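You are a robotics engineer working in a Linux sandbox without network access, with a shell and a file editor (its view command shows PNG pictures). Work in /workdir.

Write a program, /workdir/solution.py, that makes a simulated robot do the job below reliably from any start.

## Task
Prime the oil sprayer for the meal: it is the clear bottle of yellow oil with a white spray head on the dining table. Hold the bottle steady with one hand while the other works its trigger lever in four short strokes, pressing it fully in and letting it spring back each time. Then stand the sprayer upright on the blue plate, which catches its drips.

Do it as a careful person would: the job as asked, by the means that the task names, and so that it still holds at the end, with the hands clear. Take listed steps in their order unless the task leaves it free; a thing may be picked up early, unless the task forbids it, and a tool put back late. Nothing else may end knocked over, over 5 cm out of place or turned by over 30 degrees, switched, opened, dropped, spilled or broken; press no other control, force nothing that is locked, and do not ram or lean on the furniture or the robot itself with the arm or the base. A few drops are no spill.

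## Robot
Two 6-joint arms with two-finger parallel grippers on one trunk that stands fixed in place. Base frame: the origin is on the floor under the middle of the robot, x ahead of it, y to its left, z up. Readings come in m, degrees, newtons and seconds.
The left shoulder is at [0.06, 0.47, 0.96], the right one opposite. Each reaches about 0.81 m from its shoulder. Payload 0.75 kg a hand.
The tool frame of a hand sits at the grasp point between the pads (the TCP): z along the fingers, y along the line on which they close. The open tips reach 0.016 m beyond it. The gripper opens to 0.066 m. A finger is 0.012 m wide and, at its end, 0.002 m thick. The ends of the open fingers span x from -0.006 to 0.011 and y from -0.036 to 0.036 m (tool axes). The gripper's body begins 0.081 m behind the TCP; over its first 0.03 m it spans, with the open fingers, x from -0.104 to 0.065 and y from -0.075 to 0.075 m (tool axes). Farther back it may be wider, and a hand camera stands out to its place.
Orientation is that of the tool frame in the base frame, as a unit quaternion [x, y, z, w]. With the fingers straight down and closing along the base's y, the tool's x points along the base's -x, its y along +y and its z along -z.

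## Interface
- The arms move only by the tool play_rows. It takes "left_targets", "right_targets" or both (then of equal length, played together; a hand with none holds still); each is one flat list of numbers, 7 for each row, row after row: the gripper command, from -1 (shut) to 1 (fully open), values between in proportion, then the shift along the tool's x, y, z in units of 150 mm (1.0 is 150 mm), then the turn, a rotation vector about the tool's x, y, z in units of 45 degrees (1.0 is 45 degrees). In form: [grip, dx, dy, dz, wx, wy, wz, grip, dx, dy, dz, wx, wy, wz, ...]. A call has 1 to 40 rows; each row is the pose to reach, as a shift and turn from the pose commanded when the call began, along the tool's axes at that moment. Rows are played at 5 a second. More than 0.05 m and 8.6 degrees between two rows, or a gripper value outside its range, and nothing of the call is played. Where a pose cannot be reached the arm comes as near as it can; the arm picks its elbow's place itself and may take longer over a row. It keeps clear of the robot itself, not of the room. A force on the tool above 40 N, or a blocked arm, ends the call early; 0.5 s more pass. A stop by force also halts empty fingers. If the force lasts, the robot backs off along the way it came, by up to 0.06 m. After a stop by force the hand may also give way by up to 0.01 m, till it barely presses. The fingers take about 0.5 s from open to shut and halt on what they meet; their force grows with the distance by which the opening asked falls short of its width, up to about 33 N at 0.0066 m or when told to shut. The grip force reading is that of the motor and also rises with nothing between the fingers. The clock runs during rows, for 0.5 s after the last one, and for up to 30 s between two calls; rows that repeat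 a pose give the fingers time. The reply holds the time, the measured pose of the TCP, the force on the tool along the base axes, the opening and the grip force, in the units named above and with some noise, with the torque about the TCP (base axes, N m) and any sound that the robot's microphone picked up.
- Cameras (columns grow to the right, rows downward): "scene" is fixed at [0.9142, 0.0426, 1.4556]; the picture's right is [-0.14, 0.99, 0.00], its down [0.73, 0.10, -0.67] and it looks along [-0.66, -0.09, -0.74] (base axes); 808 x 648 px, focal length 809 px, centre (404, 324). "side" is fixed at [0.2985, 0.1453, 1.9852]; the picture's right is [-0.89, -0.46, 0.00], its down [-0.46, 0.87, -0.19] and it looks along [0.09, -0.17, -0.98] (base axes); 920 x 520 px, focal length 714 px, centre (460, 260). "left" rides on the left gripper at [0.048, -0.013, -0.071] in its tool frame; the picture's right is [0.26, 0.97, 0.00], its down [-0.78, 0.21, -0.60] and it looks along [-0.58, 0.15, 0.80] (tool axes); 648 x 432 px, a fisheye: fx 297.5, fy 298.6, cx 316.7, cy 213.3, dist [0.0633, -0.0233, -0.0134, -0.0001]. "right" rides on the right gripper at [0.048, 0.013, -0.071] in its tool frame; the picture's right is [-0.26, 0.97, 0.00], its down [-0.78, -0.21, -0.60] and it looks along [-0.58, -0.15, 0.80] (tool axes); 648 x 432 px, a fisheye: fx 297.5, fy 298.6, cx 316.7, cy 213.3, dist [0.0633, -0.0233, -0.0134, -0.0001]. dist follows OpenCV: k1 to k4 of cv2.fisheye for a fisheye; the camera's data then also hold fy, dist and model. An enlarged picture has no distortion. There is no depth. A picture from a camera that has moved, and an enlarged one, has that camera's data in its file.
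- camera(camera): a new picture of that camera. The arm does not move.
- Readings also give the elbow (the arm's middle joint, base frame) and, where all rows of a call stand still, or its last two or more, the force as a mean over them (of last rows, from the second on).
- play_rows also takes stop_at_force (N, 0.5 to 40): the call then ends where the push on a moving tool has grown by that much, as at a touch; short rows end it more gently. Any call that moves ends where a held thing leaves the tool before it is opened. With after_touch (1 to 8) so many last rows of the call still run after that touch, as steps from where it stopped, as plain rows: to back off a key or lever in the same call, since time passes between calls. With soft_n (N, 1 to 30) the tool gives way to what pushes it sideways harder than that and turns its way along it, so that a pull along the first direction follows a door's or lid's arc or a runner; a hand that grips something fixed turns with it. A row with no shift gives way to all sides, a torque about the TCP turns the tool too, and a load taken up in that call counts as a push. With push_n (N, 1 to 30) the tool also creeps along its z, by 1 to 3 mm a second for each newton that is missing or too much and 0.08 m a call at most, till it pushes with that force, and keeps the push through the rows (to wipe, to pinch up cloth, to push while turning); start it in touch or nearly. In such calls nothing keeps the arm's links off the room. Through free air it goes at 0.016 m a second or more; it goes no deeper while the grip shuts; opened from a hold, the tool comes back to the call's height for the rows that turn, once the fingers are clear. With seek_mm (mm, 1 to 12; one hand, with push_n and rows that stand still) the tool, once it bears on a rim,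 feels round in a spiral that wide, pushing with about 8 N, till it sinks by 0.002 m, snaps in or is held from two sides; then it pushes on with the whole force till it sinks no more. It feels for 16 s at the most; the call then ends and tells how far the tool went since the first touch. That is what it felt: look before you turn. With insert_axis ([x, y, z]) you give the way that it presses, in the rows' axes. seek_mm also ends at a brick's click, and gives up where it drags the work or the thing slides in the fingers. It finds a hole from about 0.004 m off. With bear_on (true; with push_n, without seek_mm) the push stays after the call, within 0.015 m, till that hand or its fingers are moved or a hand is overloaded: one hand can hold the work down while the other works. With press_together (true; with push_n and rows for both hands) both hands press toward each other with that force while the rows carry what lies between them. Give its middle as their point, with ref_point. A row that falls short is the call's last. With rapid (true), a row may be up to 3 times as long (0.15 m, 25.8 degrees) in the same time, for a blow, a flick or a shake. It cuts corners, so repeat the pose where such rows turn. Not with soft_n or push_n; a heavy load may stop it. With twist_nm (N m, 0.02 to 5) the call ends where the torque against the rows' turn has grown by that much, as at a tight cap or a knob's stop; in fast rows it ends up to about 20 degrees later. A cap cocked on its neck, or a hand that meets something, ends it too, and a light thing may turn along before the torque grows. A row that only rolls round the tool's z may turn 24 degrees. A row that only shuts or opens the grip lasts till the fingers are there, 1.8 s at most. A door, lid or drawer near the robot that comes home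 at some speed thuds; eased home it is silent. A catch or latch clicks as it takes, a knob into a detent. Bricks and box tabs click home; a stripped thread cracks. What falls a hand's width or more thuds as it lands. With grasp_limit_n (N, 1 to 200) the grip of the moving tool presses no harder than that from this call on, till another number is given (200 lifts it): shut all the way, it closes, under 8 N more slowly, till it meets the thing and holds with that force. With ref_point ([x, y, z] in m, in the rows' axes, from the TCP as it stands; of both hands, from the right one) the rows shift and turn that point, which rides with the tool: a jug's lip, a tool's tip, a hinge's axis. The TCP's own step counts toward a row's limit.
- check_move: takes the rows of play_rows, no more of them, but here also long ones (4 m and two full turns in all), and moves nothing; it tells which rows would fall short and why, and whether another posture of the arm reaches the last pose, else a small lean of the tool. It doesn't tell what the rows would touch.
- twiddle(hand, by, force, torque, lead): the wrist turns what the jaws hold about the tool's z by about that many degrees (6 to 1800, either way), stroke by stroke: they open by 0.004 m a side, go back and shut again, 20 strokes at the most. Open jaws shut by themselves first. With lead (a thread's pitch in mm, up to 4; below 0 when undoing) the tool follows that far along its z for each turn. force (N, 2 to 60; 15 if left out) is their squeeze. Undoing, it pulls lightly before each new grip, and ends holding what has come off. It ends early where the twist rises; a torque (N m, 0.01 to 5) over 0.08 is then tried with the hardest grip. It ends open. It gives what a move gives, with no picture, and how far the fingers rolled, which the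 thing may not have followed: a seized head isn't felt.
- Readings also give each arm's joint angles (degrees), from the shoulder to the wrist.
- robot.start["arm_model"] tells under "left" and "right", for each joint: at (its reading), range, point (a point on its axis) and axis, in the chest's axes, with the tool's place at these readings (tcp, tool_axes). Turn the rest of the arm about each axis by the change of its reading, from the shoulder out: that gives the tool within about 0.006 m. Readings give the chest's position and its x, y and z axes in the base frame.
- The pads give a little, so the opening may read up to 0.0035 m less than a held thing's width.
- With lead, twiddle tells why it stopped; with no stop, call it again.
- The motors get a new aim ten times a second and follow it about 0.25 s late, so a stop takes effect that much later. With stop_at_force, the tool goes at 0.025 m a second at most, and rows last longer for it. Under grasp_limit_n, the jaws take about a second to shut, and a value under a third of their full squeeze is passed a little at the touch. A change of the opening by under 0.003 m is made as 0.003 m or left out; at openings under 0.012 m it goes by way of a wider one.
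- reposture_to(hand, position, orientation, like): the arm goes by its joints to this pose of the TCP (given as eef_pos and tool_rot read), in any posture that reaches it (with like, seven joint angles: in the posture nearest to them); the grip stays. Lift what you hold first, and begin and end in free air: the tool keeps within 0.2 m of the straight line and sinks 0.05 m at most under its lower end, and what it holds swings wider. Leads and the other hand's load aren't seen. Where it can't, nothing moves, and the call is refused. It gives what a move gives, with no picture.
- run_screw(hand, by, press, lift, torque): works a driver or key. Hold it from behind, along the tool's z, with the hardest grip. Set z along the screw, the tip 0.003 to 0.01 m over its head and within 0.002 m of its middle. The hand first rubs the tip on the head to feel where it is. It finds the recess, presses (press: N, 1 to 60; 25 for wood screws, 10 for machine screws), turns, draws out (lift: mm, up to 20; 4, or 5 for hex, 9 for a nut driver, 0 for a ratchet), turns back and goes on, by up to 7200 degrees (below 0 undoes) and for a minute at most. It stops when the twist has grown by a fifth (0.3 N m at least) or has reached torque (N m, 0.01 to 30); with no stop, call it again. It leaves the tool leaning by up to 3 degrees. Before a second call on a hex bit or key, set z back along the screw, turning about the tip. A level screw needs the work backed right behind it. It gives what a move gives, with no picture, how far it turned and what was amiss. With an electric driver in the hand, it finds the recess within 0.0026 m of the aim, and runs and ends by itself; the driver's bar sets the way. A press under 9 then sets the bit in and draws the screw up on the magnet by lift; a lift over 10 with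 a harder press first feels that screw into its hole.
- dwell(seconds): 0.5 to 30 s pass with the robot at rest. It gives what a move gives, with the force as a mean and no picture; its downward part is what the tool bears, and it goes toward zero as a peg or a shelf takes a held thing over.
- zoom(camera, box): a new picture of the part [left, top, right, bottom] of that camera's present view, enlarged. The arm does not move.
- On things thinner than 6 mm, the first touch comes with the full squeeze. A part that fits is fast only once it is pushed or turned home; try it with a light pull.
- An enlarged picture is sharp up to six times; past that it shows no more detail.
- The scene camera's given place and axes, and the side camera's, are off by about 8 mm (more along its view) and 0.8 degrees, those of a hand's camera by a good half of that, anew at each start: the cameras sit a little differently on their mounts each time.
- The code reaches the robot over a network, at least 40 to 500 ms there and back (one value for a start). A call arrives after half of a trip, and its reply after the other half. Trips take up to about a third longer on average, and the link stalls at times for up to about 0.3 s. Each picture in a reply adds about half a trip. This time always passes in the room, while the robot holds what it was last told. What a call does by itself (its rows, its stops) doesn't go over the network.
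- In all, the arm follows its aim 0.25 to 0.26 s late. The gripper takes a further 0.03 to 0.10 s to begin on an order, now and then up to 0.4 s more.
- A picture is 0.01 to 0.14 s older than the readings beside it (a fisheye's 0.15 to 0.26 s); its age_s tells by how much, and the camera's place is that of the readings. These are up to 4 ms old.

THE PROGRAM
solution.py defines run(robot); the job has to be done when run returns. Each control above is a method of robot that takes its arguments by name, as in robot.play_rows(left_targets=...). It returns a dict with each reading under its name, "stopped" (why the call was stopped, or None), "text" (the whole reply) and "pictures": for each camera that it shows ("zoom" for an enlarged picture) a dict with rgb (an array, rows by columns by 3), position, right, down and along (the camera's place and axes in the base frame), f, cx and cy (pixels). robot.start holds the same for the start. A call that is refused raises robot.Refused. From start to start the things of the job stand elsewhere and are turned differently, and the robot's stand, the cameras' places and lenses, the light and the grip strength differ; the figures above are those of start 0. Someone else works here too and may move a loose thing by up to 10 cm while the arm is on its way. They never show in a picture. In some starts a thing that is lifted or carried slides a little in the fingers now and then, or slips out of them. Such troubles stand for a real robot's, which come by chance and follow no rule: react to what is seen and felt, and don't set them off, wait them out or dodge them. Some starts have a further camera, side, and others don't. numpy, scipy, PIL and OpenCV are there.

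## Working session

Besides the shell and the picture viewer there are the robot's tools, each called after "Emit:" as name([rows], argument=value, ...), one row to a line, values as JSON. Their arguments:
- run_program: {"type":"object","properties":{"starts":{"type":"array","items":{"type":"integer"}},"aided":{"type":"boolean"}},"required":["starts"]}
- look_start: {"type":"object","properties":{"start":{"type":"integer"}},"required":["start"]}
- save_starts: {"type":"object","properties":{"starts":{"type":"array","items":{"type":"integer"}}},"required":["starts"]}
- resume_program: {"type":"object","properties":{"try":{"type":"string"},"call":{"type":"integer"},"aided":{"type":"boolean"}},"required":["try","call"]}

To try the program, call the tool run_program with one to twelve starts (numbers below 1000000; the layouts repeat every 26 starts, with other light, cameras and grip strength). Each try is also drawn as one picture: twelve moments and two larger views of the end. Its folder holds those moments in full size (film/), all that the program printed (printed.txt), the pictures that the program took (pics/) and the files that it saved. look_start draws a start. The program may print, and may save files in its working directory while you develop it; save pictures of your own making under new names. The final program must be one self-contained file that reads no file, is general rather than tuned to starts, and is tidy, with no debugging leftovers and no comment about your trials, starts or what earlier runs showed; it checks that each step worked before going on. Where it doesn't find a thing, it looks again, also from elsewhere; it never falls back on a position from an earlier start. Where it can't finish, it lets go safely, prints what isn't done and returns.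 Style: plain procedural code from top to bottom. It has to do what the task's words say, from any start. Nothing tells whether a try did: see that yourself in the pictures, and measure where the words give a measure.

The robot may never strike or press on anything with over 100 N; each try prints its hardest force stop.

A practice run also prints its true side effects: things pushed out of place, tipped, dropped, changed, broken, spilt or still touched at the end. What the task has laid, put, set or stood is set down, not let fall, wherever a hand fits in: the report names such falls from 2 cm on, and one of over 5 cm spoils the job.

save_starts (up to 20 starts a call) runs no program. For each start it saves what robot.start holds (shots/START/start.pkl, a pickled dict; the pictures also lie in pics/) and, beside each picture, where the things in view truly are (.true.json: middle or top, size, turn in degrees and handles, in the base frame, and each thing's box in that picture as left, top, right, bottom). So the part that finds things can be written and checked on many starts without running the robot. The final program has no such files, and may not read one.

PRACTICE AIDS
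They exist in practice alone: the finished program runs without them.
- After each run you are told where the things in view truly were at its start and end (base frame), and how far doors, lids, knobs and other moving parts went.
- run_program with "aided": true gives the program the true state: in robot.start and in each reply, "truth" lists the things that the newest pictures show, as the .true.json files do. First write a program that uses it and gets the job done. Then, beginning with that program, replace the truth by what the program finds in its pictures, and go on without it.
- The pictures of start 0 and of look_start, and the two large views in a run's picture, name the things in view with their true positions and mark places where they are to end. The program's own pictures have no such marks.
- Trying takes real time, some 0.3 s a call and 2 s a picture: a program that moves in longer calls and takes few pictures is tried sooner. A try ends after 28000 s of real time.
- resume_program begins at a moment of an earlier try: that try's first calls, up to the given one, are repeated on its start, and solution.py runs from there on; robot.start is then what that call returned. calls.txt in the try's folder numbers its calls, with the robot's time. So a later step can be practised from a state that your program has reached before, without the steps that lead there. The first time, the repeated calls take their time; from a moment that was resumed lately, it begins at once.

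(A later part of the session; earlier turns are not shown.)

View /tmp/a.png

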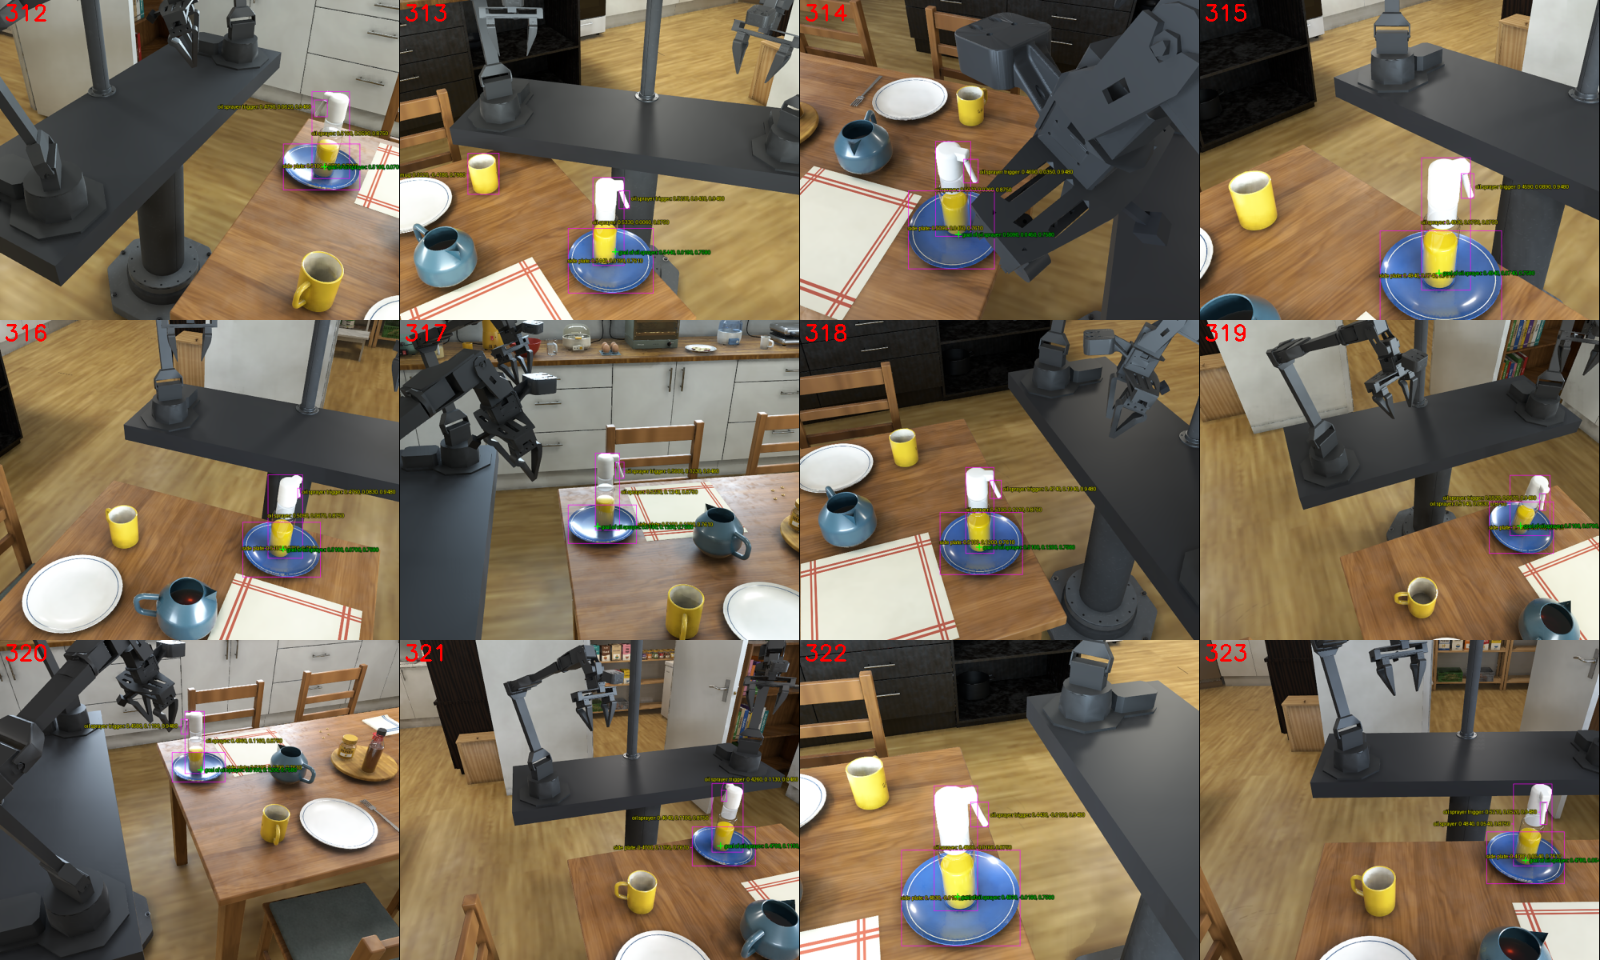

